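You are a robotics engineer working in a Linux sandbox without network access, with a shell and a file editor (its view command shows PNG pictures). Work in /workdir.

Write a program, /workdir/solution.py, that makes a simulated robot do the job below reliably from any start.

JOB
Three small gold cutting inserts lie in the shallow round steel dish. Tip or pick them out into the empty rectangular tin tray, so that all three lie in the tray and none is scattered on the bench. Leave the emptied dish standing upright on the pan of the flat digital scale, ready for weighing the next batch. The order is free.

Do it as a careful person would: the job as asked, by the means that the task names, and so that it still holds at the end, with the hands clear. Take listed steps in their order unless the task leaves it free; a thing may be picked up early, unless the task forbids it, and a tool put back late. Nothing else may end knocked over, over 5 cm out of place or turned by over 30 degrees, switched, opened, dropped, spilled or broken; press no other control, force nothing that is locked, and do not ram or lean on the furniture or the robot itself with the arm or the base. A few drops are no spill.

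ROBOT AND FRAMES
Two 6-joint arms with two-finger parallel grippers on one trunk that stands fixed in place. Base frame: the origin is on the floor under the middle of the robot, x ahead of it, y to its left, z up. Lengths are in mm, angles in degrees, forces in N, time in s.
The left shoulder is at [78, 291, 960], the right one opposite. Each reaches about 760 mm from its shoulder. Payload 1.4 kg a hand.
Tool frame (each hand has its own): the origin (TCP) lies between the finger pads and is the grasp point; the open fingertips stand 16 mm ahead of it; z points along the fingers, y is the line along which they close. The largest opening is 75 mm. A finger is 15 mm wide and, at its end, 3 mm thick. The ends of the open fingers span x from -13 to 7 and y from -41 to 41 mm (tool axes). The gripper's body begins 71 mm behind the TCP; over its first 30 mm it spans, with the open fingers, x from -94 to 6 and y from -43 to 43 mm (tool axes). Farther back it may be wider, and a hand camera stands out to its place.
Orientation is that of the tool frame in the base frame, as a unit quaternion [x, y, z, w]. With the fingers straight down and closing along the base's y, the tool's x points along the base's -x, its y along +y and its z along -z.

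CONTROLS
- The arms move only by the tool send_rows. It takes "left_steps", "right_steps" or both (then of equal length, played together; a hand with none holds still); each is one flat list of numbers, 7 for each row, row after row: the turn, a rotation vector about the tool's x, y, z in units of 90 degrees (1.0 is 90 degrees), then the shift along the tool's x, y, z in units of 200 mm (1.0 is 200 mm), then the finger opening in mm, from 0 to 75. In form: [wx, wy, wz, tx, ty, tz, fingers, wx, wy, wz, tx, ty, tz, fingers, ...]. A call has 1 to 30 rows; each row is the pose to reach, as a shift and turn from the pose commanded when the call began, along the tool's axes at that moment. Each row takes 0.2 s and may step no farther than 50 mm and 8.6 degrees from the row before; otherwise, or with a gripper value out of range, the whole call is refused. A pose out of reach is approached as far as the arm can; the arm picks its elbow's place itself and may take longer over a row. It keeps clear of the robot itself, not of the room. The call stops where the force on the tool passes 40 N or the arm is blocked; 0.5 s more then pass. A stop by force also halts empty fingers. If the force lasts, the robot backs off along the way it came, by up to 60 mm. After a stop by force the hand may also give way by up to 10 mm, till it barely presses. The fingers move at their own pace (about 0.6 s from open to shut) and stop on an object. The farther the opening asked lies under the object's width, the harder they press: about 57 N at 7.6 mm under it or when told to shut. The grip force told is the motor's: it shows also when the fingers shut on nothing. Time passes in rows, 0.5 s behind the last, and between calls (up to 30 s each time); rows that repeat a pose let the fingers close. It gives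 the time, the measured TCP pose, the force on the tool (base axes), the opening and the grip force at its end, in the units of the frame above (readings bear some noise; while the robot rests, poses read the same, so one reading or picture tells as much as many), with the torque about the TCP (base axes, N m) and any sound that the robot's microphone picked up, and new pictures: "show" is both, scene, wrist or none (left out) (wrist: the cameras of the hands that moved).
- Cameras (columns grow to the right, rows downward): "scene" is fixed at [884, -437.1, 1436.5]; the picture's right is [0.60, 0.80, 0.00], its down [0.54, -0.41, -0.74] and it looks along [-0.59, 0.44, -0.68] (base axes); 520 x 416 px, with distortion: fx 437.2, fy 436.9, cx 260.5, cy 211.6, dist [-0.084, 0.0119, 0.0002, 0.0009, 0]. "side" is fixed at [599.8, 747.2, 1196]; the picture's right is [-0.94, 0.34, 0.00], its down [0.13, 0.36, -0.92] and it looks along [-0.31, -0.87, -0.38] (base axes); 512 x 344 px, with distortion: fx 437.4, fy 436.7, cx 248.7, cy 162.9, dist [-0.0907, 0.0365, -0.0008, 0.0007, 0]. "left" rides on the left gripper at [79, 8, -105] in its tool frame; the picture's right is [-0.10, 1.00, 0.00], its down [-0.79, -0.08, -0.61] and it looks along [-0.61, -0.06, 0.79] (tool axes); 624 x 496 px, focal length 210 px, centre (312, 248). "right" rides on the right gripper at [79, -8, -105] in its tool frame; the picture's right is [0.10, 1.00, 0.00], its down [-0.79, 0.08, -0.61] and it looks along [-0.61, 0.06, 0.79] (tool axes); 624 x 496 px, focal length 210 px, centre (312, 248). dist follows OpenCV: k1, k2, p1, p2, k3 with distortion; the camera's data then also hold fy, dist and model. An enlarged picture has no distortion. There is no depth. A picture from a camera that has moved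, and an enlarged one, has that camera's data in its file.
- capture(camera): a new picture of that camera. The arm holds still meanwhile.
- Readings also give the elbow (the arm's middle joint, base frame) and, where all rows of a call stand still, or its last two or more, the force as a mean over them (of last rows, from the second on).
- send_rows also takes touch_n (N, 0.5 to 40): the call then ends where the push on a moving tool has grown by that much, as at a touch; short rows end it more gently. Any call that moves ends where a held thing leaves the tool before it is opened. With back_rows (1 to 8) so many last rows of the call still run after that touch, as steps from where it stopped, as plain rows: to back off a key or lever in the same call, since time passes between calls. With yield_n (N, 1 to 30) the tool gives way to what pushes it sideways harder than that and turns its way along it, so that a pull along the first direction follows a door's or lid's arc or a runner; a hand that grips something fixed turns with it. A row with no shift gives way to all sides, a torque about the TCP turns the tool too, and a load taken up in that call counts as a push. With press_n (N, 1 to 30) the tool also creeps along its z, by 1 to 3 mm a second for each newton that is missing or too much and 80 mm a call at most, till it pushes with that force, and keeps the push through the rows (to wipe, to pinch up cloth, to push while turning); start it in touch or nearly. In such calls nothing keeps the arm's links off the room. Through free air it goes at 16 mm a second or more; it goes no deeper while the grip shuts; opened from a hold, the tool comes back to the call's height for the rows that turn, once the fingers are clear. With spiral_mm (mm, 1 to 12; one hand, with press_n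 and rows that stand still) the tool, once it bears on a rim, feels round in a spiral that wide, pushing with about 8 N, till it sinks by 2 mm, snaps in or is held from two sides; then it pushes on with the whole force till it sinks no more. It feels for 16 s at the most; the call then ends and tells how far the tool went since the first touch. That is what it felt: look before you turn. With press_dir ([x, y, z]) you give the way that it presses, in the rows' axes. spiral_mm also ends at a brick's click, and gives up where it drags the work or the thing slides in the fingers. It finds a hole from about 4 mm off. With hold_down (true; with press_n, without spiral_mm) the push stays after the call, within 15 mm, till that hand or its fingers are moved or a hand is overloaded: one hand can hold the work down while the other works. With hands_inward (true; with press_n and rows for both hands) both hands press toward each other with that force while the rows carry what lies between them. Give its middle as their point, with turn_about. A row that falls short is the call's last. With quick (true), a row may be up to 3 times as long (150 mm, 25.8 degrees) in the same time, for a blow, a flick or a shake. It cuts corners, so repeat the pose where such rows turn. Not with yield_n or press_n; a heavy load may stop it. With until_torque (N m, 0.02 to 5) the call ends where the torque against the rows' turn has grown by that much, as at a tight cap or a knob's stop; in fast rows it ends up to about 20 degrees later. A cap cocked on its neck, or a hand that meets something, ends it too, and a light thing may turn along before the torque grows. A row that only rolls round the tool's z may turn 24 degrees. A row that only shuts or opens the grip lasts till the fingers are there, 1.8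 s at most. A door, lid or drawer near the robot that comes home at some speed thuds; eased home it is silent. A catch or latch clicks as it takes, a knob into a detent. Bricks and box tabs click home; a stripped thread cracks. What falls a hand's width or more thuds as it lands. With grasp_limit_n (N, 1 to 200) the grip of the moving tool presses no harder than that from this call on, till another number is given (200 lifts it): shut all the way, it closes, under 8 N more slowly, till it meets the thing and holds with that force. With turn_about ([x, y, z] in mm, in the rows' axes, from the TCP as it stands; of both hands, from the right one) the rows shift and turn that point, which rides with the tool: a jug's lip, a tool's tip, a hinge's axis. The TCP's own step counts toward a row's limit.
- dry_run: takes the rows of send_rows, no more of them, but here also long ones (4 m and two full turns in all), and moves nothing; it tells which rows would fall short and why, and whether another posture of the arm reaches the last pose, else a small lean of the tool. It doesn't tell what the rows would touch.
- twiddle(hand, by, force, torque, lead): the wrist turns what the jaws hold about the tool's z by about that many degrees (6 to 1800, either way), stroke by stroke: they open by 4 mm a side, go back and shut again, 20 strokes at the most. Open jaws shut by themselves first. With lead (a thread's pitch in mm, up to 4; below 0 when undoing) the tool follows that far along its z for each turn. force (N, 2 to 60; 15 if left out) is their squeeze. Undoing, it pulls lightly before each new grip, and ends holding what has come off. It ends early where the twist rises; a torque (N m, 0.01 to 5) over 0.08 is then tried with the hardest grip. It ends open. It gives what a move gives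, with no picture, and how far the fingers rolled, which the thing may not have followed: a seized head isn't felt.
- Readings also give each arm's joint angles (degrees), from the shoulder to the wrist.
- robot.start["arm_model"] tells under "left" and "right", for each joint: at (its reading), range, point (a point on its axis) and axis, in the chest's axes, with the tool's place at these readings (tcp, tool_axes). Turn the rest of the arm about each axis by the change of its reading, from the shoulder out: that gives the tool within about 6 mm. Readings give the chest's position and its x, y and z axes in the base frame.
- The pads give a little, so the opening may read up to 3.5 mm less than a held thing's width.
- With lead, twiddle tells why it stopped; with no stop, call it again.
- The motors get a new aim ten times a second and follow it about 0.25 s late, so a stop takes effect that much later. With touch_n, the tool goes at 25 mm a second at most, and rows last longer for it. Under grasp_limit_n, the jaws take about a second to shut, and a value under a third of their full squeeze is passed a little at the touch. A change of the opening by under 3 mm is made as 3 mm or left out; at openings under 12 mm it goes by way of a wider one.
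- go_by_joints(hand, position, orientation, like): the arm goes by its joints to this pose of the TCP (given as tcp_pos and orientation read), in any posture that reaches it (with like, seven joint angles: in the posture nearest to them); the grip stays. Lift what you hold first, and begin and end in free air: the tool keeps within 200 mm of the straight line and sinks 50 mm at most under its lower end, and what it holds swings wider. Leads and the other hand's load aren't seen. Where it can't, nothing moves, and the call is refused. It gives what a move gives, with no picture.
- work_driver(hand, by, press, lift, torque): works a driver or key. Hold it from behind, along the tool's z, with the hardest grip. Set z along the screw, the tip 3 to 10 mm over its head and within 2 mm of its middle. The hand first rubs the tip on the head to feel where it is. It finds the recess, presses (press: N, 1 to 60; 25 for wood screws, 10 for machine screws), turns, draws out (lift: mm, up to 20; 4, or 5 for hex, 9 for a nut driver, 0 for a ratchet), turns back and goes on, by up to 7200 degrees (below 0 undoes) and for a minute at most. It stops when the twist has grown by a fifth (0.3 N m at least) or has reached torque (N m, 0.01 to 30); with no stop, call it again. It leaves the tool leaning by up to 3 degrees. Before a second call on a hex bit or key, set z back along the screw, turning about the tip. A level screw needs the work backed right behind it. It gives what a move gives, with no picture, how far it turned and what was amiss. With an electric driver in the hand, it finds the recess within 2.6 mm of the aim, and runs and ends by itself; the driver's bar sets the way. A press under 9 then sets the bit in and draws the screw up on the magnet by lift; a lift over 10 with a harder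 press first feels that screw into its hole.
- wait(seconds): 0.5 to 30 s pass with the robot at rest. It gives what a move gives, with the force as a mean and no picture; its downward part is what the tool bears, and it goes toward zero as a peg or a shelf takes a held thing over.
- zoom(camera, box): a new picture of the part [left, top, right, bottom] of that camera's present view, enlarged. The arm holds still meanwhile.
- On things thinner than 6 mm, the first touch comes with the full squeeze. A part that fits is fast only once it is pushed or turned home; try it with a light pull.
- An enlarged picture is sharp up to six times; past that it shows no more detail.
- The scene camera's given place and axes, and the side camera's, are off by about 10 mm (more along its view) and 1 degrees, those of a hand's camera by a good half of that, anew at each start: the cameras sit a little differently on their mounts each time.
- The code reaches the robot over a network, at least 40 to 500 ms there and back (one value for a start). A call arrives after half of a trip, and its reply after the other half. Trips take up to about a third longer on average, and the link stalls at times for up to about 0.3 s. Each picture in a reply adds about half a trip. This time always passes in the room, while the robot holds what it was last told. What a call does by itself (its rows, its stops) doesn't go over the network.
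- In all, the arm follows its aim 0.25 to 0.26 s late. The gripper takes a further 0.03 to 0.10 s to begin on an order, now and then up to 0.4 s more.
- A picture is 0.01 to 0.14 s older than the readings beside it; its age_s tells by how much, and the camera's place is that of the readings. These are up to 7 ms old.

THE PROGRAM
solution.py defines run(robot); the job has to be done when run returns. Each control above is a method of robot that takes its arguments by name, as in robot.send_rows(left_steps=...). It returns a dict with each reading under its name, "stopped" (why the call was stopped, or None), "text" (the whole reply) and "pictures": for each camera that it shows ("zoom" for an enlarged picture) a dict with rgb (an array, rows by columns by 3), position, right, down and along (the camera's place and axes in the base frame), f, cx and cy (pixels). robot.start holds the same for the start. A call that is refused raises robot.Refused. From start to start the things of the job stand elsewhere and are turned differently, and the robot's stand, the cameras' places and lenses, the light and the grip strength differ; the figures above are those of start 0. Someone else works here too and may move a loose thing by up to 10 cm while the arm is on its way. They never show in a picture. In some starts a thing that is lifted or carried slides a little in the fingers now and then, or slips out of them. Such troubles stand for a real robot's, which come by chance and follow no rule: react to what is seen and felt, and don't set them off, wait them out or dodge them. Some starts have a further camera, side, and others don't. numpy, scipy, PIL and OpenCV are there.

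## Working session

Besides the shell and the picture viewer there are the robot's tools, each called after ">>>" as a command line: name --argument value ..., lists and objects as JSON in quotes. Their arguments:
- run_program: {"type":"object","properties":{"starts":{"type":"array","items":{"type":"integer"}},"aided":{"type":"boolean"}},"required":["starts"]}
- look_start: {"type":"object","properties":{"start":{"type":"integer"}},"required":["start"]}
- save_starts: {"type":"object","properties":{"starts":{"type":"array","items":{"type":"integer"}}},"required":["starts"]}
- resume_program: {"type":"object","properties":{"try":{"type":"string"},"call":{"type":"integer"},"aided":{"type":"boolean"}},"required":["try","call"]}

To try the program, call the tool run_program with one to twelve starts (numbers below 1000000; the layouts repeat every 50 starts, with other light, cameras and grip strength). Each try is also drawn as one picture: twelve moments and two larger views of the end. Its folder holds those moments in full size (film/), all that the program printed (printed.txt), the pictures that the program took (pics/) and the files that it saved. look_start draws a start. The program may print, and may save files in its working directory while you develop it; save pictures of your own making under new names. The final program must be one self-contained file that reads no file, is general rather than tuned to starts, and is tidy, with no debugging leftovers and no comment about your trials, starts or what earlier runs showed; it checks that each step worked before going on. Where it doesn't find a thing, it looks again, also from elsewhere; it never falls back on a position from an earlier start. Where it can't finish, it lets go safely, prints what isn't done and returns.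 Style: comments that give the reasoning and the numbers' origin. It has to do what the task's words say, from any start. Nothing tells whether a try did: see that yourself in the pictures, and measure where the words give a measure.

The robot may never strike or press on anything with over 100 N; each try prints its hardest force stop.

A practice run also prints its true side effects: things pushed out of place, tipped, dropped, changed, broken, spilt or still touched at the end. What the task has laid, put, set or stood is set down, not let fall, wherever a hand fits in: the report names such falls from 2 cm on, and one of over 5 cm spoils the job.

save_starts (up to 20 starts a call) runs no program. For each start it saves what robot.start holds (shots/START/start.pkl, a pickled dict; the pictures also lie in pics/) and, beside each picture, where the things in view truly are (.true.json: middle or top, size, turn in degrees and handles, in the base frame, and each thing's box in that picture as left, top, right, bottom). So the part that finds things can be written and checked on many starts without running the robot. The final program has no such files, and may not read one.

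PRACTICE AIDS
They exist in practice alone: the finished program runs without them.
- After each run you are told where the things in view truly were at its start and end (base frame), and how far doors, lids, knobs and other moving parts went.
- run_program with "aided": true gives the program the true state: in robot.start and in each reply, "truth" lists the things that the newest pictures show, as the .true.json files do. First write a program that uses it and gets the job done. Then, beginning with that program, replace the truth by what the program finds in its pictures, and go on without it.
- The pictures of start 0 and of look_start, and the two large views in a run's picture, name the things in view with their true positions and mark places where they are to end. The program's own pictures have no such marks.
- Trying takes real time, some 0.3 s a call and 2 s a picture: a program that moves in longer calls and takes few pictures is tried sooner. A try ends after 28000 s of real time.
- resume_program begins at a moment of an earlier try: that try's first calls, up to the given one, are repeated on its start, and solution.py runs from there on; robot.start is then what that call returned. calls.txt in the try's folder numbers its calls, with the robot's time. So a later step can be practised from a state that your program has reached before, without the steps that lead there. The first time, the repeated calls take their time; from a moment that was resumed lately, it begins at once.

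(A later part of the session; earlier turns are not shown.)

>>> run_program --starts '[40,41,42,43,44,45,46,47,48,49]' --aided false

```text
start 40: the program ran to its end; ended at 242 s after 143 calls; force stops 0; side effects: none; picture: runs/023_start40/film.png
truly, at the start (base frame, mm): carbide turning insert middle [515.0, 2.0, 796.0], turned -90.0 degrees; tin tray top [452.0, -262.0, 783.0], turned -47.0 degrees; carbide turning insert middle [515.0, -42.0, 796.0], turned -90.0 degrees; carbide turning insert middle [554.0, -20.0, 796.0], turned -90.0 degrees; steel parts dish middle [530.0, -20.0, 801.0], turned -90.0 degrees; parts scale pan top [518.0, 180.0, 798.0], turned -90.0 degrees; parts scale tare button middle [414.0, 125.0, 799.0], slid to -0.0 (shut 0.0, open 2.0); parts scale middle [500.0, 180.0, 789.0], turned -90.0 degrees; tin tray middle [452.0, -262.0, 789.0], turned -47.0 degrees; 5 mm twist drill bit middle [675.0, 230.0, 833.0], turned -145.0 degrees; drill stand middle [675.0, 200.0, 800.0], turned -90.0 degrees; 4 mm twist drill bit middle [675.0, 260.0, 827.0], turned 90.0 degrees
truly, at the end (base frame, mm): carbide turning insert middle [474.0, -286.0, 786.0], turned -139.0 degrees; tin tray top [452.0, -262.0, 783.0], turned -47.0 degrees; carbide turning insert middle [451.0, -264.0, 786.0], turned -136.0 degrees; carbide turning insert middle [432.0, -240.0, 786.0], turned -131.0 degrees; steel parts dish middle [528.0, 175.0, 819.0], turned -78.0 degrees; parts scale pan top [518.0, 180.0, 798.0], turned -90.0 degrees; tin tray middle [452.0, -262.0, 789.0], turned -47.0 degrees; parts scale tare button middle [414.0, 125.0, 799.0], slid to -0.0 (shut 0.0, open 2.0); parts scale middle [500.0, 180.0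, 789.0], turned -90.0 degrees; flat steel bar middle [635.0, 400.0, 782.0], turned -85.0 degrees; 4 mm twist drill bit middle [675.0, 260.0, 827.0], turned 90.0 degrees; 5 mm twist drill bit middle [675.0, 230.0, 833.0], turned -145.0 degrees; drill stand middle [675.0, 200.0, 800.0], turned -90.0 degrees
truly, parts that move: parts scale tare button slides from 0 (shut) to 2 (open) mm: -0 at the start, -0 to -0 on the way, -0 at the end; caliper slider slides from 0 (shut) to 140 (open) mm: 0 at the start, 0 to 0 on the way, 0 at the end

start 41: the program ran to its end; ended at 256 s after 154 calls; force stops 0; side effects: none; picture: runs/023_start41/film.png
truly, at the start (base frame, mm): carbide turning insert middle [515.0, -48.0, 796.0], turned -90.0 degrees; tin tray top [523.0, -217.0, 783.0], turned -1.0 degrees; carbide turning insert middle [515.0, -92.0, 796.0], turned -90.0 degrees; carbide turning insert middle [554.0, -70.0, 796.0], turned -90.0 degrees; steel parts dish middle [530.0, -70.0, 801.0], turned -90.0 degrees; parts scale pan top [518.0, 130.0, 798.0], turned -90.0 degrees; parts scale tare button middle [414.0, 75.0, 799.0], slid to -0.0 (shut 0.0, open 2.0); parts scale middle [500.0, 130.0, 789.0], turned -90.0 degrees; tin tray middle [523.0, -217.0, 789.0], turned -1.0 degrees; 5 mm twist drill bit middle [675.0, 180.0, 833.0], turned -145.0 degrees; 4 mm twist drill bit middle [675.0, 210.0, 827.0], turned 90.0 degrees; drill stand middle [675.0, 150.0, 800.0], turned -90.0 degrees; flat steel bar middle [635.0, 350.0, 782.0], turned -85.0 degrees
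truly, at the end (base frame, mm): carbide turning insert middle [489.0, -218.0, 786.0], turned -127.0 degrees; tin tray top [523.0, -217.0, 783.0], turned -1.0 degrees; carbide turning insert middle [523.0, -219.0, 786.0], turned -128.0 degrees; carbide turning insert middle [548.0, -233.0, 786.0], turned -129.0 degrees; steel parts dish middle [526.0, 126.0, 819.0], turned -81.0 degrees; parts scale pan top [518.0, 130.0, 798.0], turned -90.0 degrees; tin tray middle [523.0, -217.0, 789.0], turned -1.0 degrees; parts scale tare button middle [414.0, 75.0, 799.0], slid to -0.0 (shut 0.0, open 2.0); parts scale middle [500.0, 130.0, 789.0], turned -90.0 degrees; flat steel bar middle [635.0, 350.0, 782.0], turned -85.0 degrees; vice jaw middle [335.0, 750.0, 850.0], slid to 0.0 (shut 0.0, open 80.0); vice screw bar middle [260.0, 750.0, 826.0], turned to 0.0 degrees (shut 0.0, open 200.0); 4 mm twist drill bit middle [675.0, 210.0, 827.0], turned 90.0 degrees; 5 mm twist drill bit middle [675.0, 180.0, 833.0], turned -145.0 degrees
truly, parts that move: parts scale tare button slides from 0 (shut) to 2 (open) mm: -0 at the start, -0 to -0 on the way, -0 at the end; vice jaw slides from 0 (shut) to 80 (open) mm: 0 at the start, 0 to 0 on the way, 0 at the end; vice screw bar turns from 0 (shut) to 200 (open) degrees: 0 at the start, 0 to 0 on the way, 0 at the end; caliper slider slides from 0 (shut) to 140 (open) mm: 0 at the start, 0 to 0 on the way, 0 at the end

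start 42: the program ran to its end; ended at 239 s after 167 calls; force stops 0; side effects: none; picture: runs/023_start42/film.png
truly, at the start (base frame, mm): carbide turning insert middle [415.0, 52.0, 796.0], turned -90.0 degrees; tin tray top [353.0, -136.0, 783.0], turned 178.0 degrees; carbide turning insert middle [415.0, 8.0, 796.0], turned -90.0 degrees; carbide turning insert middle [454.0, 30.0, 796.0], turned -90.0 degrees; steel parts dish middle [430.0, 30.0, 801.0], turned -90.0 degrees; parts scale pan top [418.0, 230.0, 798.0], turned -90.0 degrees; parts scale tare button middle [314.0, 175.0, 799.0], slid to -0.0 (shut 0.0, open 2.0); tin tray middle [353.0, -136.0, 789.0], turned 178.0 degrees; parts scale middle [400.0, 230.0, 789.0], turned -90.0 degrees; 5 mm twist drill bit middle [575.0, 280.0, 833.0], turned -145.0 degrees; drill stand middle [575.0, 250.0, 800.0], turned -90.0 degrees; 4 mm twist drill bit middle [575.0, 310.0, 827.0], turned 90.0 degrees; centre punch middle [650.0, -180.0, 785.0], turned -22.0 degrees; flat steel bar middle [535.0, 450.0, 782.0], turned -85.0 degrees; digital caliper middle [670.0, 245.0, 784.0], turned -90.0 degrees
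truly, at the end (base frame, mm): carbide turning insert middle [327.0, -132.0, 786.0], turned -103.0 degrees; tin tray top [353.0, -136.0, 783.0], turned 178.0 degrees; carbide turning insert middle [357.0, -135.0, 786.0], turned -107.0 degrees; carbide turning insert middle [384.0, -151.0, 786.0], turned -111.0 degrees; steel parts dish middle [420.0, 225.0, 819.0], turned -66.0 degrees; parts scale pan top [418.0, 230.0, 798.0], turned -90.0 degrees; parts scale middle [400.0, 230.0, 789.0], turned -90.0 degrees; parts scale tare button middle [314.0, 175.0, 799.0], slid to -0.0 (shut 0.0, open 2.0); tin tray middle [353.0, -136.0, 789.0], turned 178.0 degrees; 4 mm twist drill bit middle [575.0, 310.0, 827.0], turned 90.0 degrees; 5 mm twist drill bit middle [575.0, 280.0, 833.0], turned -145.0 degrees; flat steel bar middle [535.0, 450.0, 782.0], turned -85.0 degrees; drill stand middle [575.0, 250.0, 800.0], turned -90.0 degrees; cut-off axle rod middle [505.0, -550.0, 786.0], turned -87.0 degrees; cut-off bolt middle [549.0, -548.0, 785.0], turned -70.0 degrees; caliper slider middle [679.0, 312.0, 787.0], slid to 0.0 (shut 0.0, open 140.0)
truly, parts that move: parts scale tare button slides from 0 (shut) to 2 (open) mm: -0 at the start, -0 to -0 on the way, -0 at the end; caliper slider slides from 0 (shut) to 140 (open) mm: 0 at the start, 0 to 0 on the way, 0 at the end

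start 43: the program ran to its end; ended at 229 s after 142 calls; force stops 0; side effects: none; picture: runs/023_start43/film.png
truly, at the start (base frame, mm): carbide turning insert middle [465.0, 2.0, 796.0], turned -90.0 degrees; tin tray top [409.0, -311.0, 783.0], turned 155.0 degrees; carbide turning insert middle [465.0, -42.0, 796.0], turned -90.0 degrees; carbide turning insert middle [504.0, -20.0, 796.0], turned -90.0 degrees; steel parts dish middle [480.0, -20.0, 801.0], turned -90.0 degrees; parts scale pan top [468.0, 180.0, 798.0], turned -90.0 degrees; parts scale tare button middle [364.0, 125.0, 799.0], slid to -0.0 (shut 0.0, open 2.0); parts scale middle [450.0, 180.0, 789.0], turned -90.0 degrees; tin tray middle [409.0, -311.0, 789.0], turned 155.0 degrees; 5 mm twist drill bit middle [625.0, 230.0, 833.0], turned -145.0 degrees; drill stand middle [625.0, 200.0, 800.0], turned -90.0 degrees; 4 mm twist drill bit middle [625.0, 260.0, 827.0], turned 90.0 degrees; flat steel bar middle [585.0, 400.0, 782.0], turned -85.0 degrees; centre punch middle [700.0, -231.0, 785.0], turned -22.0 degrees
truly, at the end (base frame, mm): carbide turning insert middle [425.0, -335.0, 786.0], turned -147.0 degrees; tin tray top [409.0, -311.0, 783.0], turned 155.0 degrees; carbide turning insert middle [404.0, -313.0, 786.0], turned -143.0 degrees; carbide turning insert middle [384.0, -287.0, 786.0], turned -137.0 degrees; steel parts dish middle [473.0, 176.0, 819.0], turned -73.0 degrees; parts scale pan top [468.0, 180.0, 798.0], turned -90.0 degrees; tin tray middle [409.0, -311.0, 789.0], turned 155.0 degrees; parts scale tare button middle [364.0, 125.0, 799.0], slid to -0.0 (shut 0.0, open 2.0); parts scale middle [450.0, 180.0, 789.0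], turned -90.0 degrees; flat steel bar middle [585.0, 400.0, 782.0], turned -85.0 degrees; 4 mm twist drill bit middle [625.0, 260.0, 827.0], turned 90.0 degrees; 5 mm twist drill bit middle [625.0, 230.0, 833.0], turned -145.0 degrees; drill stand middle [625.0, 200.0, 800.0], turned -90.0 degrees; cut-off axle rod middle [555.0, -600.0, 786.0], turned -87.0 degrees; cut-off bolt middle [599.0, -598.0, 785.0], turned -70.0 degrees
truly, parts that move: parts scale tare button slides from 0 (shut) to 2 (open) mm: -0 at the start, -0 to -0 on the way, -0 at the end; caliper slider slides from 0 (shut) to 140 (open) mm: 0 at the start, 0 to 0 on the way, 0 at the end

start 44: the program ran to its end; ended at 287 s after 144 calls; force stops 0; side effects: none; picture: runs/023_start44/film.png
truly, at the start (base frame, mm): carbide turning insert middle [465.0, 2.0, 796.0], turned -90.0 degrees; tin tray top [403.0, -267.0, 783.0], turned 144.0 degrees; carbide turning insert middle [465.0, -42.0, 796.0], turned -90.0 degrees; carbide turning insert middle [504.0, -20.0, 796.0], turned -90.0 degrees; steel parts dish middle [480.0, -20.0, 801.0], turned -90.0 degrees; parts scale pan top [468.0, 180.0, 798.0], turned -90.0 degrees; parts scale tare button middle [364.0, 125.0, 799.0], slid to -0.0 (shut 0.0, open 2.0); tin tray middle [403.0, -267.0, 789.0], turned 144.0 degrees; parts scale middle [450.0, 180.0, 789.0], turned -90.0 degrees; 5 mm twist drill bit middle [625.0, 230.0, 833.0], turned -145.0 degrees; centre punch middle [700.0, -231.0, 785.0], turned -22.0 degrees; drill stand middle [625.0, 200.0, 800.0], turned -90.0 degrees; 4 mm twist drill bit middle [625.0, 260.0, 827.0], turned 90.0 degrees
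truly, at the end (base frame, mm): carbide turning insert middle [425.0, -287.0, 786.0], turned -138.0 degrees; tin tray top [403.0, -267.0, 783.0], turned 144.0 degrees; carbide turning insert middle [403.0, -269.0, 786.0], turned -136.0 degrees; carbide turning insert middle [375.0, -250.0, 786.0], turned -131.0 degrees; steel parts dish middle [476.0, 176.0, 819.0], turned -71.0 degrees; parts scale pan top [468.0, 180.0, 798.0], turned -90.0 degrees; tin tray middle [403.0, -267.0, 789.0], turned 144.0 degrees; parts scale tare button middle [364.0, 125.0, 799.0], slid to -0.0 (shut 0.0, open 2.0); parts scale middle [450.0, 180.0, 789.0], turned -90.0 degrees; flat steel bar middle [585.0, 400.0, 782.0], turned -85.0 degrees; 4 mm twist drill bit middle [625.0, 260.0, 827.0], turned 90.0 degrees; 5 mm twist drill bit middle [625.0, 230.0, 833.0], turned -145.0 degrees; drill stand middle [625.0, 200.0, 800.0], turned -90.0 degrees; cut-off axle rod middle [555.0, -600.0, 786.0], turned -87.0 degrees; cut-off bolt middle [599.0, -598.0, 785.0], turned -70.0 degrees
truly, parts that move: parts scale tare button slides from 0 (shut) to 2 (open) mm: -0 at the start, -0 to -0 on the way, -0 at the end; caliper slider slides from 0 (shut) to 140 (open) mm: 0 at the start, 0 to 0 on the way, 0 at the end

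start 45: the program ran to its end; ended at 278 s after 167 calls; force stops 0; side effects: none; picture: runs/023_start45/film.png
truly, at the start (base frame, mm): carbide turning insert middle [415.0, 2.0, 796.0], turned -90.0 degrees; tin tray top [416.0, -225.0, 783.0], turned 8.0 degrees; carbide turning insert middle [415.0, -42.0, 796.0], turned -90.0 degrees; carbide turning insert middle [454.0, -20.0, 796.0], turned -90.0 degrees; steel parts dish middle [430.0, -20.0, 801.0], turned -90.0 degrees; parts scale pan top [418.0, 180.0, 798.0], turned -90.0 degrees; parts scale tare button middle [314.0, 125.0, 799.0], slid to -0.0 (shut 0.0, open 2.0); parts scale middle [400.0, 180.0, 789.0], turned -90.0 degrees; tin tray middle [416.0, -225.0, 789.0], turned 8.0 degrees; 5 mm twist drill bit middle [575.0, 230.0, 833.0], turned -145.0 degrees; 4 mm twist drill bit middle [575.0, 260.0, 827.0], turned 90.0 degrees; drill stand middle [575.0, 200.0, 800.0], turned -90.0 degrees; flat steel bar middle [535.0, 400.0, 782.0], turned -85.0 degrees; centre punch middle [650.0, -230.0, 785.0], turned -22.0 degrees; digital caliper middle [670.0, 195.0, 784.0], turned -90.0 degrees; caliper slider middle [679.0, 262.0, 787.0], slid to 0.0 (shut 0.0, open 140.0)
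truly, at the end (base frame, mm): carbide turning insert middle [442.0, -215.0, 786.0], turned -134.0 degrees; tin tray top [417.0, -228.0, 783.0], turned 8.0 degrees; carbide turning insert middle [417.0, -229.0, 786.0], turned -130.0 degrees; carbide turning insert middle [386.0, -233.0, 786.0], turned -133.0 degrees; steel parts dish middle [422.0, 169.0, 819.0], turned -68.0 degrees; parts scale pan top [418.0, 180.0, 798.0], turned -90.0 degrees; tin tray middle [417.0, -228.0, 789.0], turned 8.0 degrees; parts scale middle [400.0, 180.0, 789.0], turned -90.0 degrees; parts scale tare button middle [314.0, 125.0, 799.0], slid to -0.0 (shut 0.0, open 2.0); flat steel bar middle [535.0, 400.0, 782.0], turned -85.0 degrees; 4 mm twist drill bit middle [575.0, 260.0, 827.0], turned 90.0 degrees; 5 mm twist drill bit middle [575.0, 230.0, 833.0], turned -145.0 degrees; drill stand middle [575.0, 200.0, 800.0], turned -90.0 degrees; cut-off axle rod middle [505.0, -600.0, 786.0], turned -87.0 degrees; cut-off bolt middle [549.0, -598.0, 785.0], turned -70.0 degrees; centre punch middle [650.0, -230.0, 785.0], turned -22.0 degrees
truly, parts that move: parts scale tare button slides from 0 (shut) to 2 (open) mm: -0 at the start, -0 to -0 on the way, -0 at the end; caliper slider slides from 0 (shut) to 140 (open) mm: 0 at the start, 0 to 0 on the way, 0 at the end

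start 46: the program ran to its end; ended at 283 s after 167 calls; force stops 0; side effects: none; picture: runs/023_start46/film.png
truly, at the start (base frame, mm): carbide turning insert middle [515.0, -48.0, 796.0], turned -90.0 degrees; tin tray top [553.0, -342.0, 783.0], turned -117.0 degrees; carbide turning insert middle [515.0, -92.0, 796.0], turned -90.0 degrees; carbide turning insert middle [554.0, -70.0, 796.0], turned -90.0 degrees; steel parts dish middle [530.0, -70.0, 801.0], turned -90.0 degrees; parts scale pan top [518.0, 130.0, 798.0], turned -90.0 degrees; parts scale tare button middle [414.0, 75.0, 799.0], slid to -0.0 (shut 0.0, open 2.0); parts scale middle [500.0, 130.0, 789.0], turned -90.0 degrees; tin tray middle [553.0, -342.0, 789.0], turned -117.0 degrees; 5 mm twist drill bit middle [675.0, 180.0, 833.0], turned -145.0 degrees; 4 mm twist drill bit middle [675.0, 210.0, 827.0], turned 90.0 degrees; drill stand middle [675.0, 150.0, 800.0], turned -90.0 degrees; flat steel bar middle [635.0, 350.0, 782.0], turned -85.0 degrees
truly, at the end (base frame, mm): carbide turning insert middle [564.0, -314.0, 786.0], turned -143.0 degrees; tin tray top [553.0, -342.0, 783.0], turned -117.0 degrees; carbide turning insert middle [550.0, -344.0, 786.0], turned -145.0 degrees; carbide turning insert middle [537.0, -370.0, 786.0], turned -149.0 degrees; steel parts dish middle [525.0, 126.0, 819.0], turned -81.0 degrees; parts scale pan top [518.0, 130.0, 798.0], turned -90.0 degrees; tin tray middle [553.0, -342.0, 789.0], turned -117.0 degrees; parts scale tare button middle [414.0, 75.0, 799.0], slid to -0.0 (shut 0.0, open 2.0); parts scale middle [500.0, 130.0, 789.0], turned -90.0 degrees; flat steel bar middle [635.0, 350.0,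 782.0], turned -85.0 degrees; vice jaw middle [335.0, 750.0, 850.0], slid to 0.0 (shut 0.0, open 80.0); vice screw bar middle [260.0, 750.0, 826.0], turned to 0.0 degrees (shut 0.0, open 200.0); 4 mm twist drill bit middle [675.0, 210.0, 827.0], turned 90.0 degrees; 5 mm twist drill bit middle [675.0, 180.0, 833.0], turned -145.0 degrees
truly, parts that move: parts scale tare button slides from 0 (shut) to 2 (open) mm: -0 at the start, -0 to -0 on the way, -0 at the end; vice jaw slides from 0 (shut) to 80 (open) mm: 0 at the start, 0 to 0 on the way, 0 at the end; vice screw bar turns from 0 (shut) to 200 (open) degrees: 0 at the start, 0 to 0 on the way, 0 at the end; caliper slider slides from 0 (shut) to 140 (open) mm: 0 at the start, 0 to 0 on the way, 0 at the end; left tool rest slides from 0 (shut) to 14 (open) mm: 0 at the start, 0 to 0 on the way, 0 at the end; left eye shield turns from 0 (shut) to 95 (open) degrees: -0 at the start, -0 to -0 on the way, -0 at the end; left tool rest knob turns from 0 (shut) to 90 (open) degrees: 0 at the start, 0 to 0 on the way, 0 at the end

start 47: the program ran to its end; ended at 256 s after 160 calls; force stops 0; side effects: none; picture: runs/023_start47/film.png
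truly, at the start (base frame, mm): carbide turning insert middle [465.0, 2.0, 796.0], turned -90.0 degrees; tin tray top [485.0, -340.0, 783.0], turned -43.0 degrees; carbide turning insert middle [465.0, -42.0, 796.0], turned -90.0 degrees; carbide turning insert middle [504.0, -20.0, 796.0], turned -90.0 degrees; steel parts dish middle [480.0, -20.0, 801.0], turned -90.0 degrees; parts scale pan top [468.0, 180.0, 798.0], turned -90.0 degrees; parts scale tare button middle [364.0, 125.0, 799.0], slid to -0.0 (shut 0.0, open 2.0); parts scale middle [450.0, 180.0, 789.0], turned -90.0 degrees; tin tray middle [485.0, -340.0, 789.0], turned -43.0 degrees; 5 mm twist drill bit middle [625.0, 230.0, 833.0], turned -145.0 degrees; drill stand middle [625.0, 200.0, 800.0], turned -90.0 degrees; 4 mm twist drill bit middle [625.0, 260.0, 827.0], turned 90.0 degrees; centre punch middle [700.0, -231.0, 785.0], turned -22.0 degrees; flat steel bar middle [585.0, 400.0, 782.0], turned -85.0 degrees
truly, at the end (base frame, mm): carbide turning insert middle [508.0, -363.0, 786.0], turned -147.0 degrees; tin tray top [485.0, -340.0, 783.0], turned -43.0 degrees; carbide turning insert middle [478.0, -341.0, 786.0], turned -147.0 degrees; carbide turning insert middle [469.0, -311.0, 786.0], turned -140.0 degrees; steel parts dish middle [474.0, 174.0, 819.0], turned -68.0 degrees; parts scale pan top [468.0, 180.0, 798.0], turned -90.0 degrees; tin tray middle [485.0, -340.0, 789.0], turned -43.0 degrees; parts scale tare button middle [364.0, 125.0, 799.0], slid to -0.0 (shut 0.0, open 2.0); parts scale middle [450.0, 180.0, 789.0], turned -90.0 degrees; flat steel bar middle [585.0, 400.0, 782.0], turned -85.0 degrees; 4 mm twist drill bit middle [625.0, 260.0, 827.0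], turned 90.0 degrees; 5 mm twist drill bit middle [625.0, 230.0, 833.0], turned -145.0 degrees; drill stand middle [625.0, 200.0, 800.0], turned -90.0 degrees; cut-off axle rod middle [555.0, -600.0, 786.0], turned -87.0 degrees; cut-off bolt middle [599.0, -598.0, 785.0], turned -70.0 degrees
truly, parts that move: parts scale tare button slides from 0 (shut) to 2 (open) mm: -0 at the start, -0 to -0 on the way, -0 at the end; caliper slider slides from 0 (shut) to 140 (open) mm: 0 at the start, 0 to 0 on the way, 0 at the end; left tool rest slides from 0 (shut) to 14 (open) mm: 0 at the start, 0 to 0 on the way, 0 at the end

start 48: the program ran to its end; ended at 342 s after 208 calls; force stops 0; side effects: none; picture: runs/023_start48/film.png
truly, at the start (base frame, mm): carbide turning insert middle [515.0, 52.0, 796.0], turned -90.0 degrees; tin tray top [453.0, -194.0, 783.0], turned -75.0 degrees; carbide turning insert middle [515.0, 8.0, 796.0], turned -90.0 degrees; carbide turning insert middle [554.0, 30.0, 796.0], turned -90.0 degrees; steel parts dish middle [530.0, 30.0, 801.0], turned -90.0 degrees; parts scale pan top [518.0, 230.0, 798.0], turned -90.0 degrees; parts scale tare button middle [414.0, 175.0, 799.0], slid to -0.0 (shut 0.0, open 2.0); parts scale middle [500.0, 230.0, 789.0], turned -90.0 degrees; tin tray middle [453.0, -194.0, 789.0], turned -75.0 degrees; 5 mm twist drill bit middle [675.0, 280.0, 833.0], turned -145.0 degrees; 4 mm twist drill bit middle [675.0, 310.0, 827.0], turned 90.0 degrees; drill stand middle [675.0, 250.0, 800.0], turned -90.0 degrees; flat steel bar middle [635.0, 450.0, 782.0], turned -85.0 degrees
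truly, at the end (base frame, mm): carbide turning insert middle [460.0, -224.0, 786.0], turned -130.0 degrees; tin tray top [453.0, -194.0, 783.0], turned -75.0 degrees; carbide turning insert middle [450.0, -197.0, 786.0], turned -126.0 degrees; carbide turning insert middle [447.0, -166.0, 786.0], turned -123.0 degrees; steel parts dish middle [524.0, 233.0, 819.0], turned -72.0 degrees; parts scale pan top [518.0, 230.0, 798.0], turned -90.0 degrees; parts scale tare button middle [414.0, 175.0, 799.0], slid to -0.0 (shut 0.0, open 2.0); tin tray middle [453.0, -194.0, 789.0], turned -75.0 degrees; parts scale middle [500.0, 230.0, 789.0], turned -90.0 degrees; flat steel bar middle [635.0, 450.0, 782.0], turned -85.0 degrees; 4 mm twist drill bit middle [675.0, 310.0, 827.0], turned 90.0 degrees; 5 mm twist drill bit middle [675.0, 280.0, 833.0], turned -145.0 degrees; cut-off axle rod middle [605.0, -550.0, 786.0], turned -87.0 degrees; drill stand middle [675.0, 250.0, 800.0], turned -90.0 degrees
truly, parts that move: parts scale tare button slides from 0 (shut) to 2 (open) mm: -0 at the start, -0 to -0 on the way, -0 at the end; caliper slider slides from 0 (shut) to 140 (open) mm: 0 at the start, 0 to 0 on the way, 0 at the end

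start 49: the program ran to its end; ended at 299 s after 154 calls; force stops 0; side effects: none; picture: runs/023_start49/film.png
truly, at the start (base frame, mm): carbide turning insert middle [415.0, 2.0, 796.0], turned -90.0 degrees; tin tray top [426.0, -266.0, 783.0], turned 12.0 degrees; carbide turning insert middle [415.0, -42.0, 796.0], turned -90.0 degrees; carbide turning insert middle [454.0, -20.0, 796.0], turned -90.0 degrees; steel parts dish middle [430.0, -20.0, 801.0], turned -90.0 degrees; parts scale pan top [418.0, 180.0, 798.0], turned -90.0 degrees; parts scale tare button middle [314.0, 125.0, 799.0], slid to -0.0 (shut 0.0, open 2.0); parts scale middle [400.0, 180.0, 789.0], turned -90.0 degrees; tin tray middle [426.0, -266.0, 789.0], turned 12.0 degrees; 5 mm twist drill bit middle [575.0, 230.0, 833.0], turned -145.0 degrees; drill stand middle [575.0, 200.0, 800.0], turned -90.0 degrees; 4 mm twist drill bit middle [575.0, 260.0, 827.0], turned 90.0 degrees; centre punch middle [650.0, -230.0, 785.0], turned -22.0 degrees; flat steel bar middle [535.0, 400.0, 782.0], turned -85.0 degrees; digital caliper middle [670.0, 195.0, 784.0], turned -90.0 degrees
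truly, at the end (base frame, mm): carbide turning insert middle [396.0, -277.0, 786.0], turned -134.0 degrees; tin tray top [426.0, -269.0, 783.0], turned 13.0 degrees; carbide turning insert middle [425.0, -271.0, 786.0], turned -133.0 degrees; carbide turning insert middle [454.0, -262.0, 786.0], turned -131.0 degrees; steel parts dish middle [425.0, 174.0, 819.0], turned -65.0 degrees; parts scale pan top [418.0, 180.0, 798.0], turned -90.0 degrees; tin tray middle [426.0, -269.0, 789.0], turned 13.0 degrees; parts scale middle [400.0, 180.0, 789.0], turned -90.0 degrees; parts scale tare button middle [314.0, 125.0, 799.0], slid to -0.0 (shut 0.0, open 2.0); flat steel bar middle [535.0, 400.0, 782.0], turned -85.0 degrees; 4 mm twist drill bit middle [575.0, 260.0, 827.0], turned 90.0 degrees; 5 mm twist drill bit middle [575.0, 230.0, 833.0], turned -145.0 degrees; drill stand middle [575.0, 200.0, 800.0], turned -90.0 degrees; cut-off axle rod middle [505.0, -600.0, 786.0], turned -87.0 degrees; cut-off bolt middle [549.0, -598.0, 785.0], turned -70.0 degrees; centre punch middle [650.0, -230.0, 785.0], turned -22.0 degrees
truly, parts that move: parts scale tare button slides from 0 (shut) to 2 (open) mm: -0 at the start, -0 to -0 on the way, -0 at the end; caliper slider slides from 0 (shut) to 140 (open) mm: 0 at the start, 0 to 0 on the way, 0 at the end; left tool rest slides from 0 (shut) to 14 (open) mm: 0 at the start, 0 to 0 on the way, 0 at the end
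```

```bash
cd /workdir; for d in runs/022_* runs/023_*; do echo "$d printed: [$(cat $d/printed.txt 2>/dev/null | tr '\n' ' ' | cut -c1-200)]"; done; ls runs/023_start48; head -c 1500 runs/023_start48/calls.txt; cmp solution.py parts/sol.py && echo same
```

```text
runs/022_start31003 printed: []
runs/022_start31017 printed: []
runs/022_start31023 printed: []
runs/022_start31026 printed: []
runs/022_start31034 printed: []
runs/022_start31039 printed: []
runs/023_start40 printed: []
runs/023_start41 printed: []
runs/023_start42 printed: []
runs/023_start43 printed: []
runs/023_start44 printed: []
runs/023_start45 printed: []
runs/023_start46 printed: []
runs/023_start47 printed: []
runs/023_start48 printed: []
runs/023_start49 printed: []
calls.txt
film
film.png
pics
printed.txt
solution.py
1 2.5 s send_rows
2 5.7 s send_rows
3 5.9 s capture
4 7.0 s capture
5 10.3 s send_rows
6 10.6 s capture
7 11.2 s zoom
8 15.3 s send_rows
9 15.5 s capture
10 17.8 s send_rows
11 18.0 s capture
12 19.0 s zoom
13 24.0 s send_rows
14 24.3 s zoom
15 26.4 s send_rows
16 28.1 s send_rows
17 29.9 s send_rows
18 31.4 s send_rows
19 32.6 s send_rows
20 33.7 s send_rows
21 35.1 s send_rows
22 35.4 s zoom
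23 37.9 s send_rows
24 40.3 s send_rows
25 43.4 s send_rows
26 43.7 s zoom
27 45.9 s send_rows
28 47.7 s send_rows
29 49.5 s send_rows
30 50.8 s send_rows
31 52.2 s send_rows
32 53.4 s send_rows
33 54.5 s send_rows
34 56.1 s send_rows
35 58.5 s send_rows
36 61.6 s send_rows
37 61.9 s capture
38 62.5 s zoom
39 66.0 s send_rows
40 66.2 s zoom
41 68.2 s send_rows
42 70.0 s send_rows
43 71.8 s send_rows
44 73.1 s send_rows
45 74.3 s send_rows
46 75.4 s send_rows
47 76.6 s send_rows
48 78.0 s send_rows
49 79.4 s send_rows
50 79.7 s zoom
51 81.7 s send_rows
52 83.5 s send_rows
53 84.9 s send_rows
54 86.2 s send_rows
55 87.3 s send_rows
56 88.5 s send_rows
57 88.8 s zoom
58 90.7 s send_rows
59 92.2 s send_rows
60 93.6 s send_rows
61 95.5 s send_rows
62 98.7 s send_rows
63 99.0 s capture
64 99.6 s zoom
65 103.0 s send_rows
66 103.3 s zoom
67 105.4 s send_rows
68 107.1 s send_rows
69 108.9 s send_rows
70 110.5 s send_rows
71 111.8 s send_rows
72 113.0 s send_rows
73 113.2 s zoom
74 115.1 s send_rows
75 116.9 s send_rows
76 118.5 s send_rows
77 119.8 s send_rows
78 121.0 s send_rows
79 122.1 s sesame
```

View /workdir/runs/023_start48/film.png

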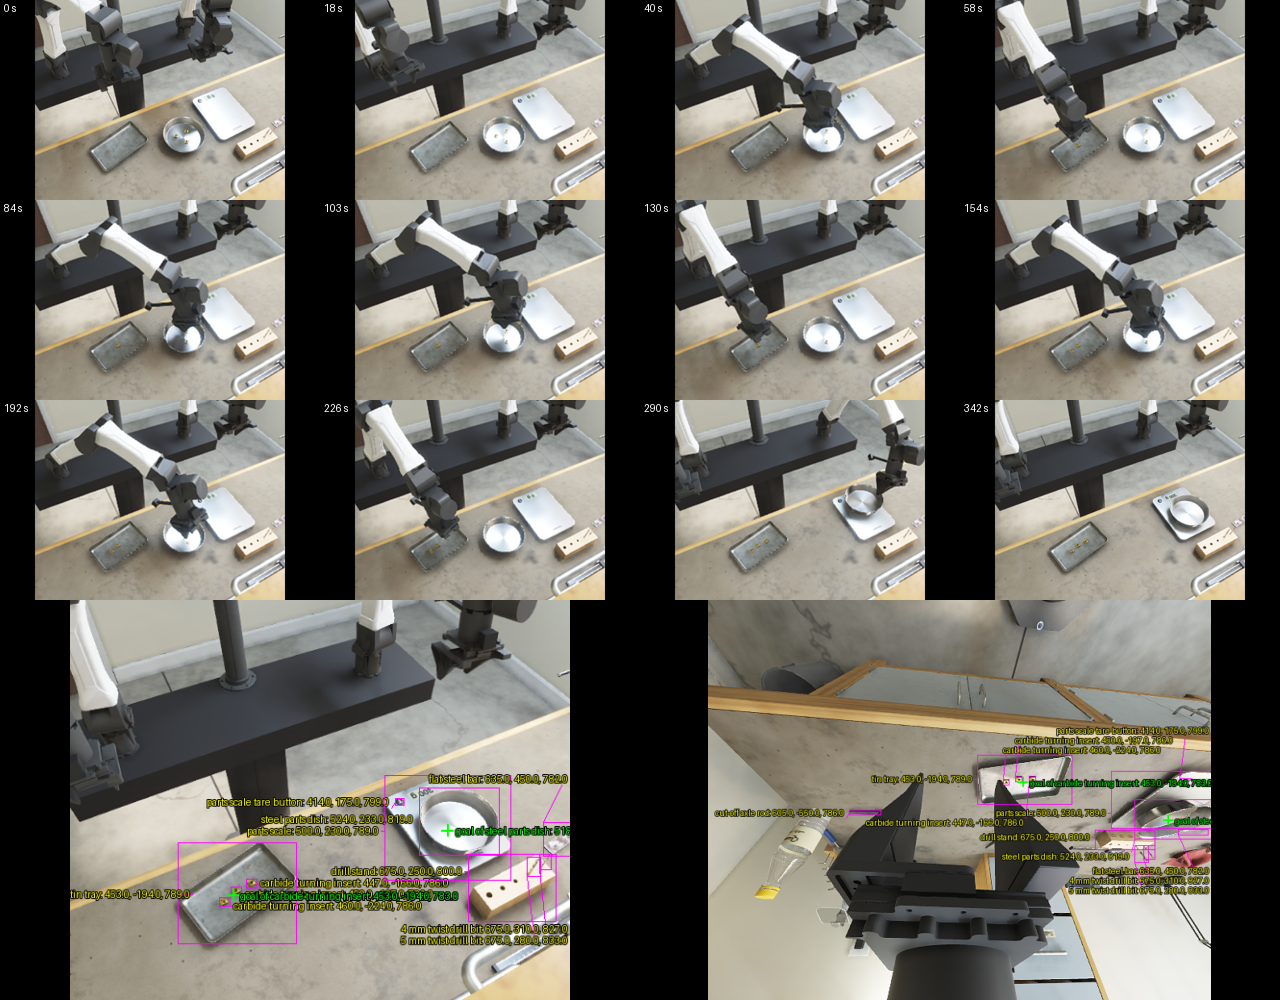

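```bash
cd /workdir; for d in runs/022_* runs/023_*; do echo -n "$d "; awk '{printf "%s", ($4=="send_rows"?".":($4=="capture"?"C":"z"))}' $d/calls.txt; echo; done; ls runs/023_start48/pics | grep png | tr '\n' ' '; ls runs/023_start48/film
python3 - <<'E'
import glob,os
from PIL import Image, ImageDraw
fs=sorted(glob.glob('/workdir/runs/023_start48/pics/*zoom*.png'))[:30]
W,H=260,207
im=Image.new('RGB',(W*6,H*5))
for i,f in enumerate(fs):
    t=Image.open(f).convert('RGB').resize((W,H)); ImageDraw.Draw(t).text((3,3),os.path.basename(f),fill=(255,0,0)); im.paste(t,(i%6*W,i//6*H))
im.save('/workdir/view/final48_zooms.png')
im=Image.new('RGB',(5*340,2*260))
for i,s in enumerate(range(40,50)):
    fs=sorted(glob.glob(f'/workdir/runs/023_start{s}/film/*'))
    fs=[f for f in fs if f.endswith(('png','jpg'))]
    sc=[f for f in fs if 'scene' in f] or fs
    t=Image.open(sc[-1]).convert('RGB').resize((340,260)); ImageDraw.Draw(t).text((3,3),f'{s} {os.path.basename(sc[-1])}',fill=(255,0,0)); im.paste(t,(i%5*340,i//5*260))
im.save('/workdir/view/final_ends.png')
E
```

```text
runs/022_start31003 ..CCz.C.Cz.z........z...z...........Cz.z........z........z...z.z...........Cz.z........z.......z...z.z............Cz.Cz..CCz.Cz.z.z.z..z.z.zC.z.............Cz.Czz.
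runs/022_start31017 ..CCz.C.Cz.z........z...z...........Cz.z.........z......z...z.z...........Cz.z........z...z.z..........Cz.Cz..CCz.Cz.z.z.z..z.z.zC.z...........Cz.Czz.
runs/022_start31023 ..CC.Cz.C.Cz.z.........z...z...........Cz.z........z...z.z...........Cz.z.........z.......z...z.z...........Cz.Cz..CCz.C.Cz.z.z.z..z.z.zC.z..............Cz.Czz.
runs/022_start31026 ..CCz.C.Cz.z........z...z..........Cz.z........z...z.z...........Cz.z.........z.......z...z.z..........Cz.Cz..CCz.C.Cz.z.z.z..z.z.z....Cz.Cz.z.z.z.z..z.z.z.z.zC.z.............Cz.Czz.
runs/022_start31034 ..CCz.C.Cz.z........z.......z...z............Cz.z........z...z.z............Cz.z........z...z.z..........Cz.Cz..CCz.Cz.z.z.z..z.z.zC.z...........Cz.Czz.
runs/022_start31039 ..CCz.Cz.z........z...z...........Cz.z.........z...z.z...........Cz.z.......z...z.z............Cz.Cz..CCz.Cz.z.z.z.z..z.z.zC.z...........Cz.Czz.
runs/023_start40 ..CCz.Cz.z.........z...z...........Cz.z........z...z.z...........Cz.z.......z...z.z...........Cz.Cz..CCz.Cz.z.z.z..z.z.zC.z.............Cz.Czz.
runs/023_start41 ..CC.Cz.C.Cz.z.......z...z...........Cz.z........z...z.z...........Cz.z........z...z.z............Cz.Cz..CCz.C.Cz.z.z.z.z..z.z.zC.z................Cz.Czz.
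runs/023_start42 ..CCz.C.Cz.z........z.......z...z...........Cz.z.......z........z...z.z..........Cz.z.........z.......z...z.z..........Cz.Cz..CCz.Cz.z.z.z..z.z.zC.z............Cz.Czz.
runs/023_start43 ..CCz.C.Cz.z.........z...z..........Cz.z........z...z.z..........Cz.z........z...z.z...........Cz.Cz..CCz.Cz.z.z.z..z.z.zC.z...........Cz.Czz.
runs/023_start44 ..CCz.Cz.z.........z...z...........Cz.z........z...z.z...........Cz.z.........z...z.z..........Cz.Cz..CCz.Cz.z.z.z..z.z.zC.z.............Cz.Czz.
runs/023_start45 ..CCz.C.Cz.z.......z...z...........Cz.z.......z...z.z...........Cz.z........z...z.z..........Cz.Cz..CCz.CCz.z.z.z.z..z....Cz.Cz.z.z.z.z..z.z.z.z.zC.z...........Cz.Czz.
runs/023_start46 ..CC.Cz.C.Cz.z........z........z...z...........Cz.z.......z...z.z..........Cz.z.......z.......z...z.z..........Cz.Cz..CCz.C.Cz.z.z.z.z..z.z.z.zC.z..............Cz.Czz.
runs/023_start47 ..CCz.C.Cz.z........z...z............Cz.z.........z......z...z.z...........Cz.z........z.......z...z.z...........Cz.Cz..CCz.Cz.z.z.z..z.z.zC.z...........Cz.Czz.
runs/023_start48 ..CC.Cz.C.Cz.z.......z...z..........Cz.z.........z......z.....Cz.z......z......z...z.z.........Cz.z........z.......z....Cz.z.......z.........z...z.z.........Cz.Cz..CCz.C.Cz.z.z.z..z.z.zC.z.............Cz.Czz.
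runs/023_start49 ..CCz.Cz.z.........z......z...z..........Cz.z.........z...z.z...........Cz.z........z...z.z...........Cz.Cz..CCz.Cz.z.z.z..z.z.z.z.zC.z............Cz.Czz.
000_left.png 000_right.png 000_scene.png 000_side.png 004_right.png 005_right.png 007_right.png 008_zoom.png 011_right.png 014_right.png 015_zoom.png 018_zoom.png 028_zoom.png 033_zoom.png 047_right.png 048_zoom.png 051_zoom.png 063_zoom.png 071_zoom.png 079_right.png 080_zoom.png 083_zoom.png 091_zoom.png 100_zoom.png 105_zoom.png 107_zoom.png 119_right.png 120_zoom.png 123_zoom.png 133_zoom.png 142_zoom.png 148_right.png 149_zoom.png 152_zoom.png 161_zoom.png 172_zoom.png 176_zoom.png 179_zoom.png 190_right.png 191_zoom.png 193_right.png 194_zoom.png 198_left.png 199_left.png 200_zoom.png 202_left.png 204_left.png 205_zoom.png 208_zoom.png 210_zoom.png 212_zoom.png 215_zoom.png 217_zoom.png 220_zoom.png 221_left.png 223_zoom.png 238_left.png 239_zoom.png 242_left.png 243_zoom.png 244_zoom.png 00_0s.png
01_18s.png
02_40s.png
03_58s.png
04_84s.png
05_103s.png
06_130s.png
07_154s.png
08_192s.png
09_226s.png
10_290s.png
11_342s.png
```

View /workdir/view/final48_zooms.png

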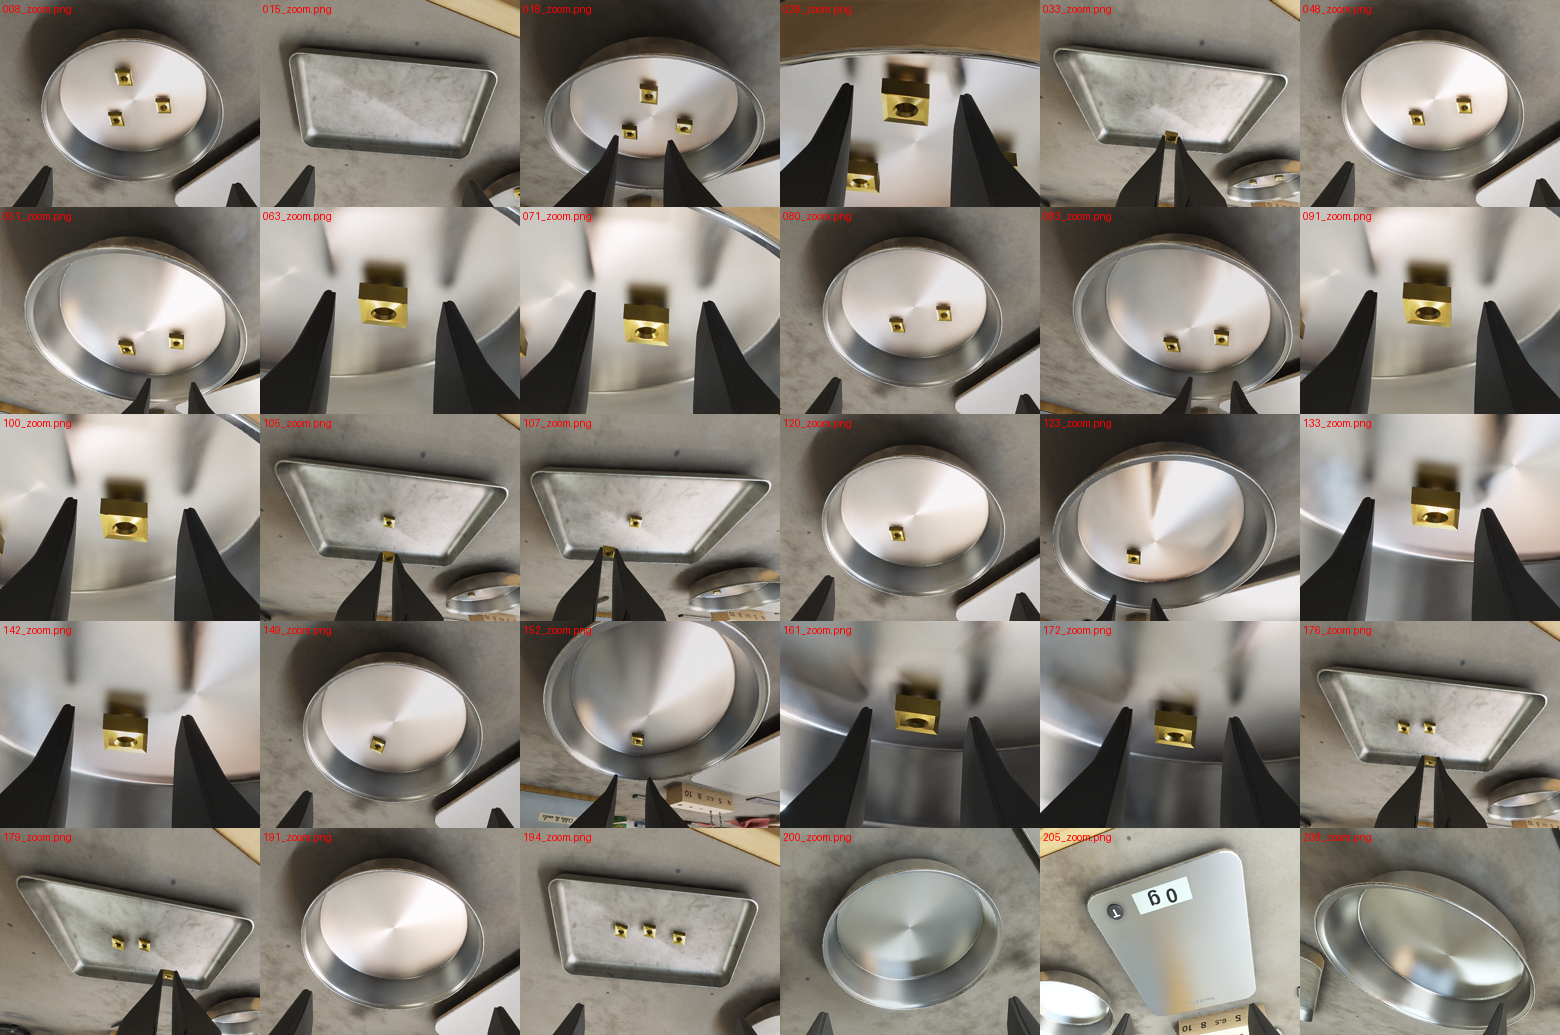

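View /workdir/view/final_ends.png

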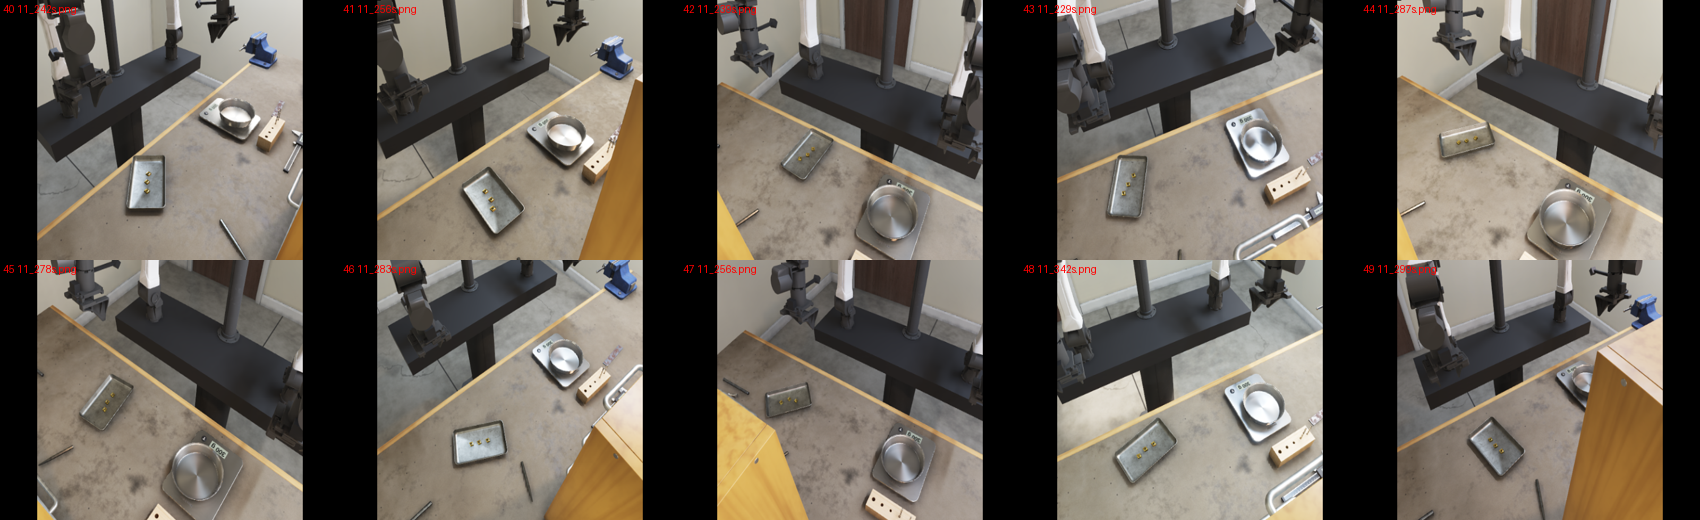

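```bash
cd /workdir; python3 - <<'E'
import glob,os
from PIL import Image, ImageDraw
W,H=230,183
im=Image.new('RGB',(W*7,H*6))
for r,d in enumerate(['023_start45','022_start31026']):
    fs=sorted(glob.glob(f'runs/{d}/pics/*.png'))
    k=[i for i,f in enumerate(fs) if 'left' in f and not os.path.basename(f).startswith('000')][0]
    fs=[f for f in fs[k:] if 'zoom' in f][:21]
    for i,f in enumerate(fs):
        t=Image.open(f).convert('RGB').resize((W,H)); ImageDraw.Draw(t).text((3,3),d[9:]+' '+os.path.basename(f),fill=(255,0,0)); im.paste(t,(i%7*W,(3*r+i//7)*H))
im.save('view/final_regrasp.png')
E
sed -n 108,128p runs/023_start45/calls.txt | tr '\n' ';'; echo; sed -n 120,140p runs/022_start31026/calls.txt | tr '\n' ';'
```

```text
108 151.7 s send_rows;109 151.8 s zoom;110 153.9 s send_rows;111 154.0 s zoom;112 156.5 s send_rows;113 156.6 s zoom;114 158.3 s send_rows;115 158.4 s zoom;116 160.2 s send_rows;117 161.7 s send_rows;118 161.8 s zoom;119 165.6 s send_rows;120 167.1 s send_rows;121 169.3 s send_rows;122 171.9 s send_rows;123 172.0 s capture;124 186.0 s zoom;125 197.9 s send_rows;126 198.0 s capture;127 198.9 s zoom;128 203.4 s send_rows;
120 176.8 s zoom;121 179.5 s send_rows;122 179.6 s zoom;123 181.5 s send_rows;124 181.6 s zoom;125 183.5 s send_rows;126 185.1 s send_rows;127 185.3 s zoom;128 188.3 s send_rows;129 188.4 s zoom;130 190.7 s send_rows;131 190.9 s zoom;132 195.5 s send_rows;133 196.9 s send_rows;134 199.2 s send_rows;135 201.8 s send_rows;136 201.9 s capture;137 214.6 s zoom;138 225.6 s send_rows;139 225.7 s capture;140 226.5 s zoom;
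```

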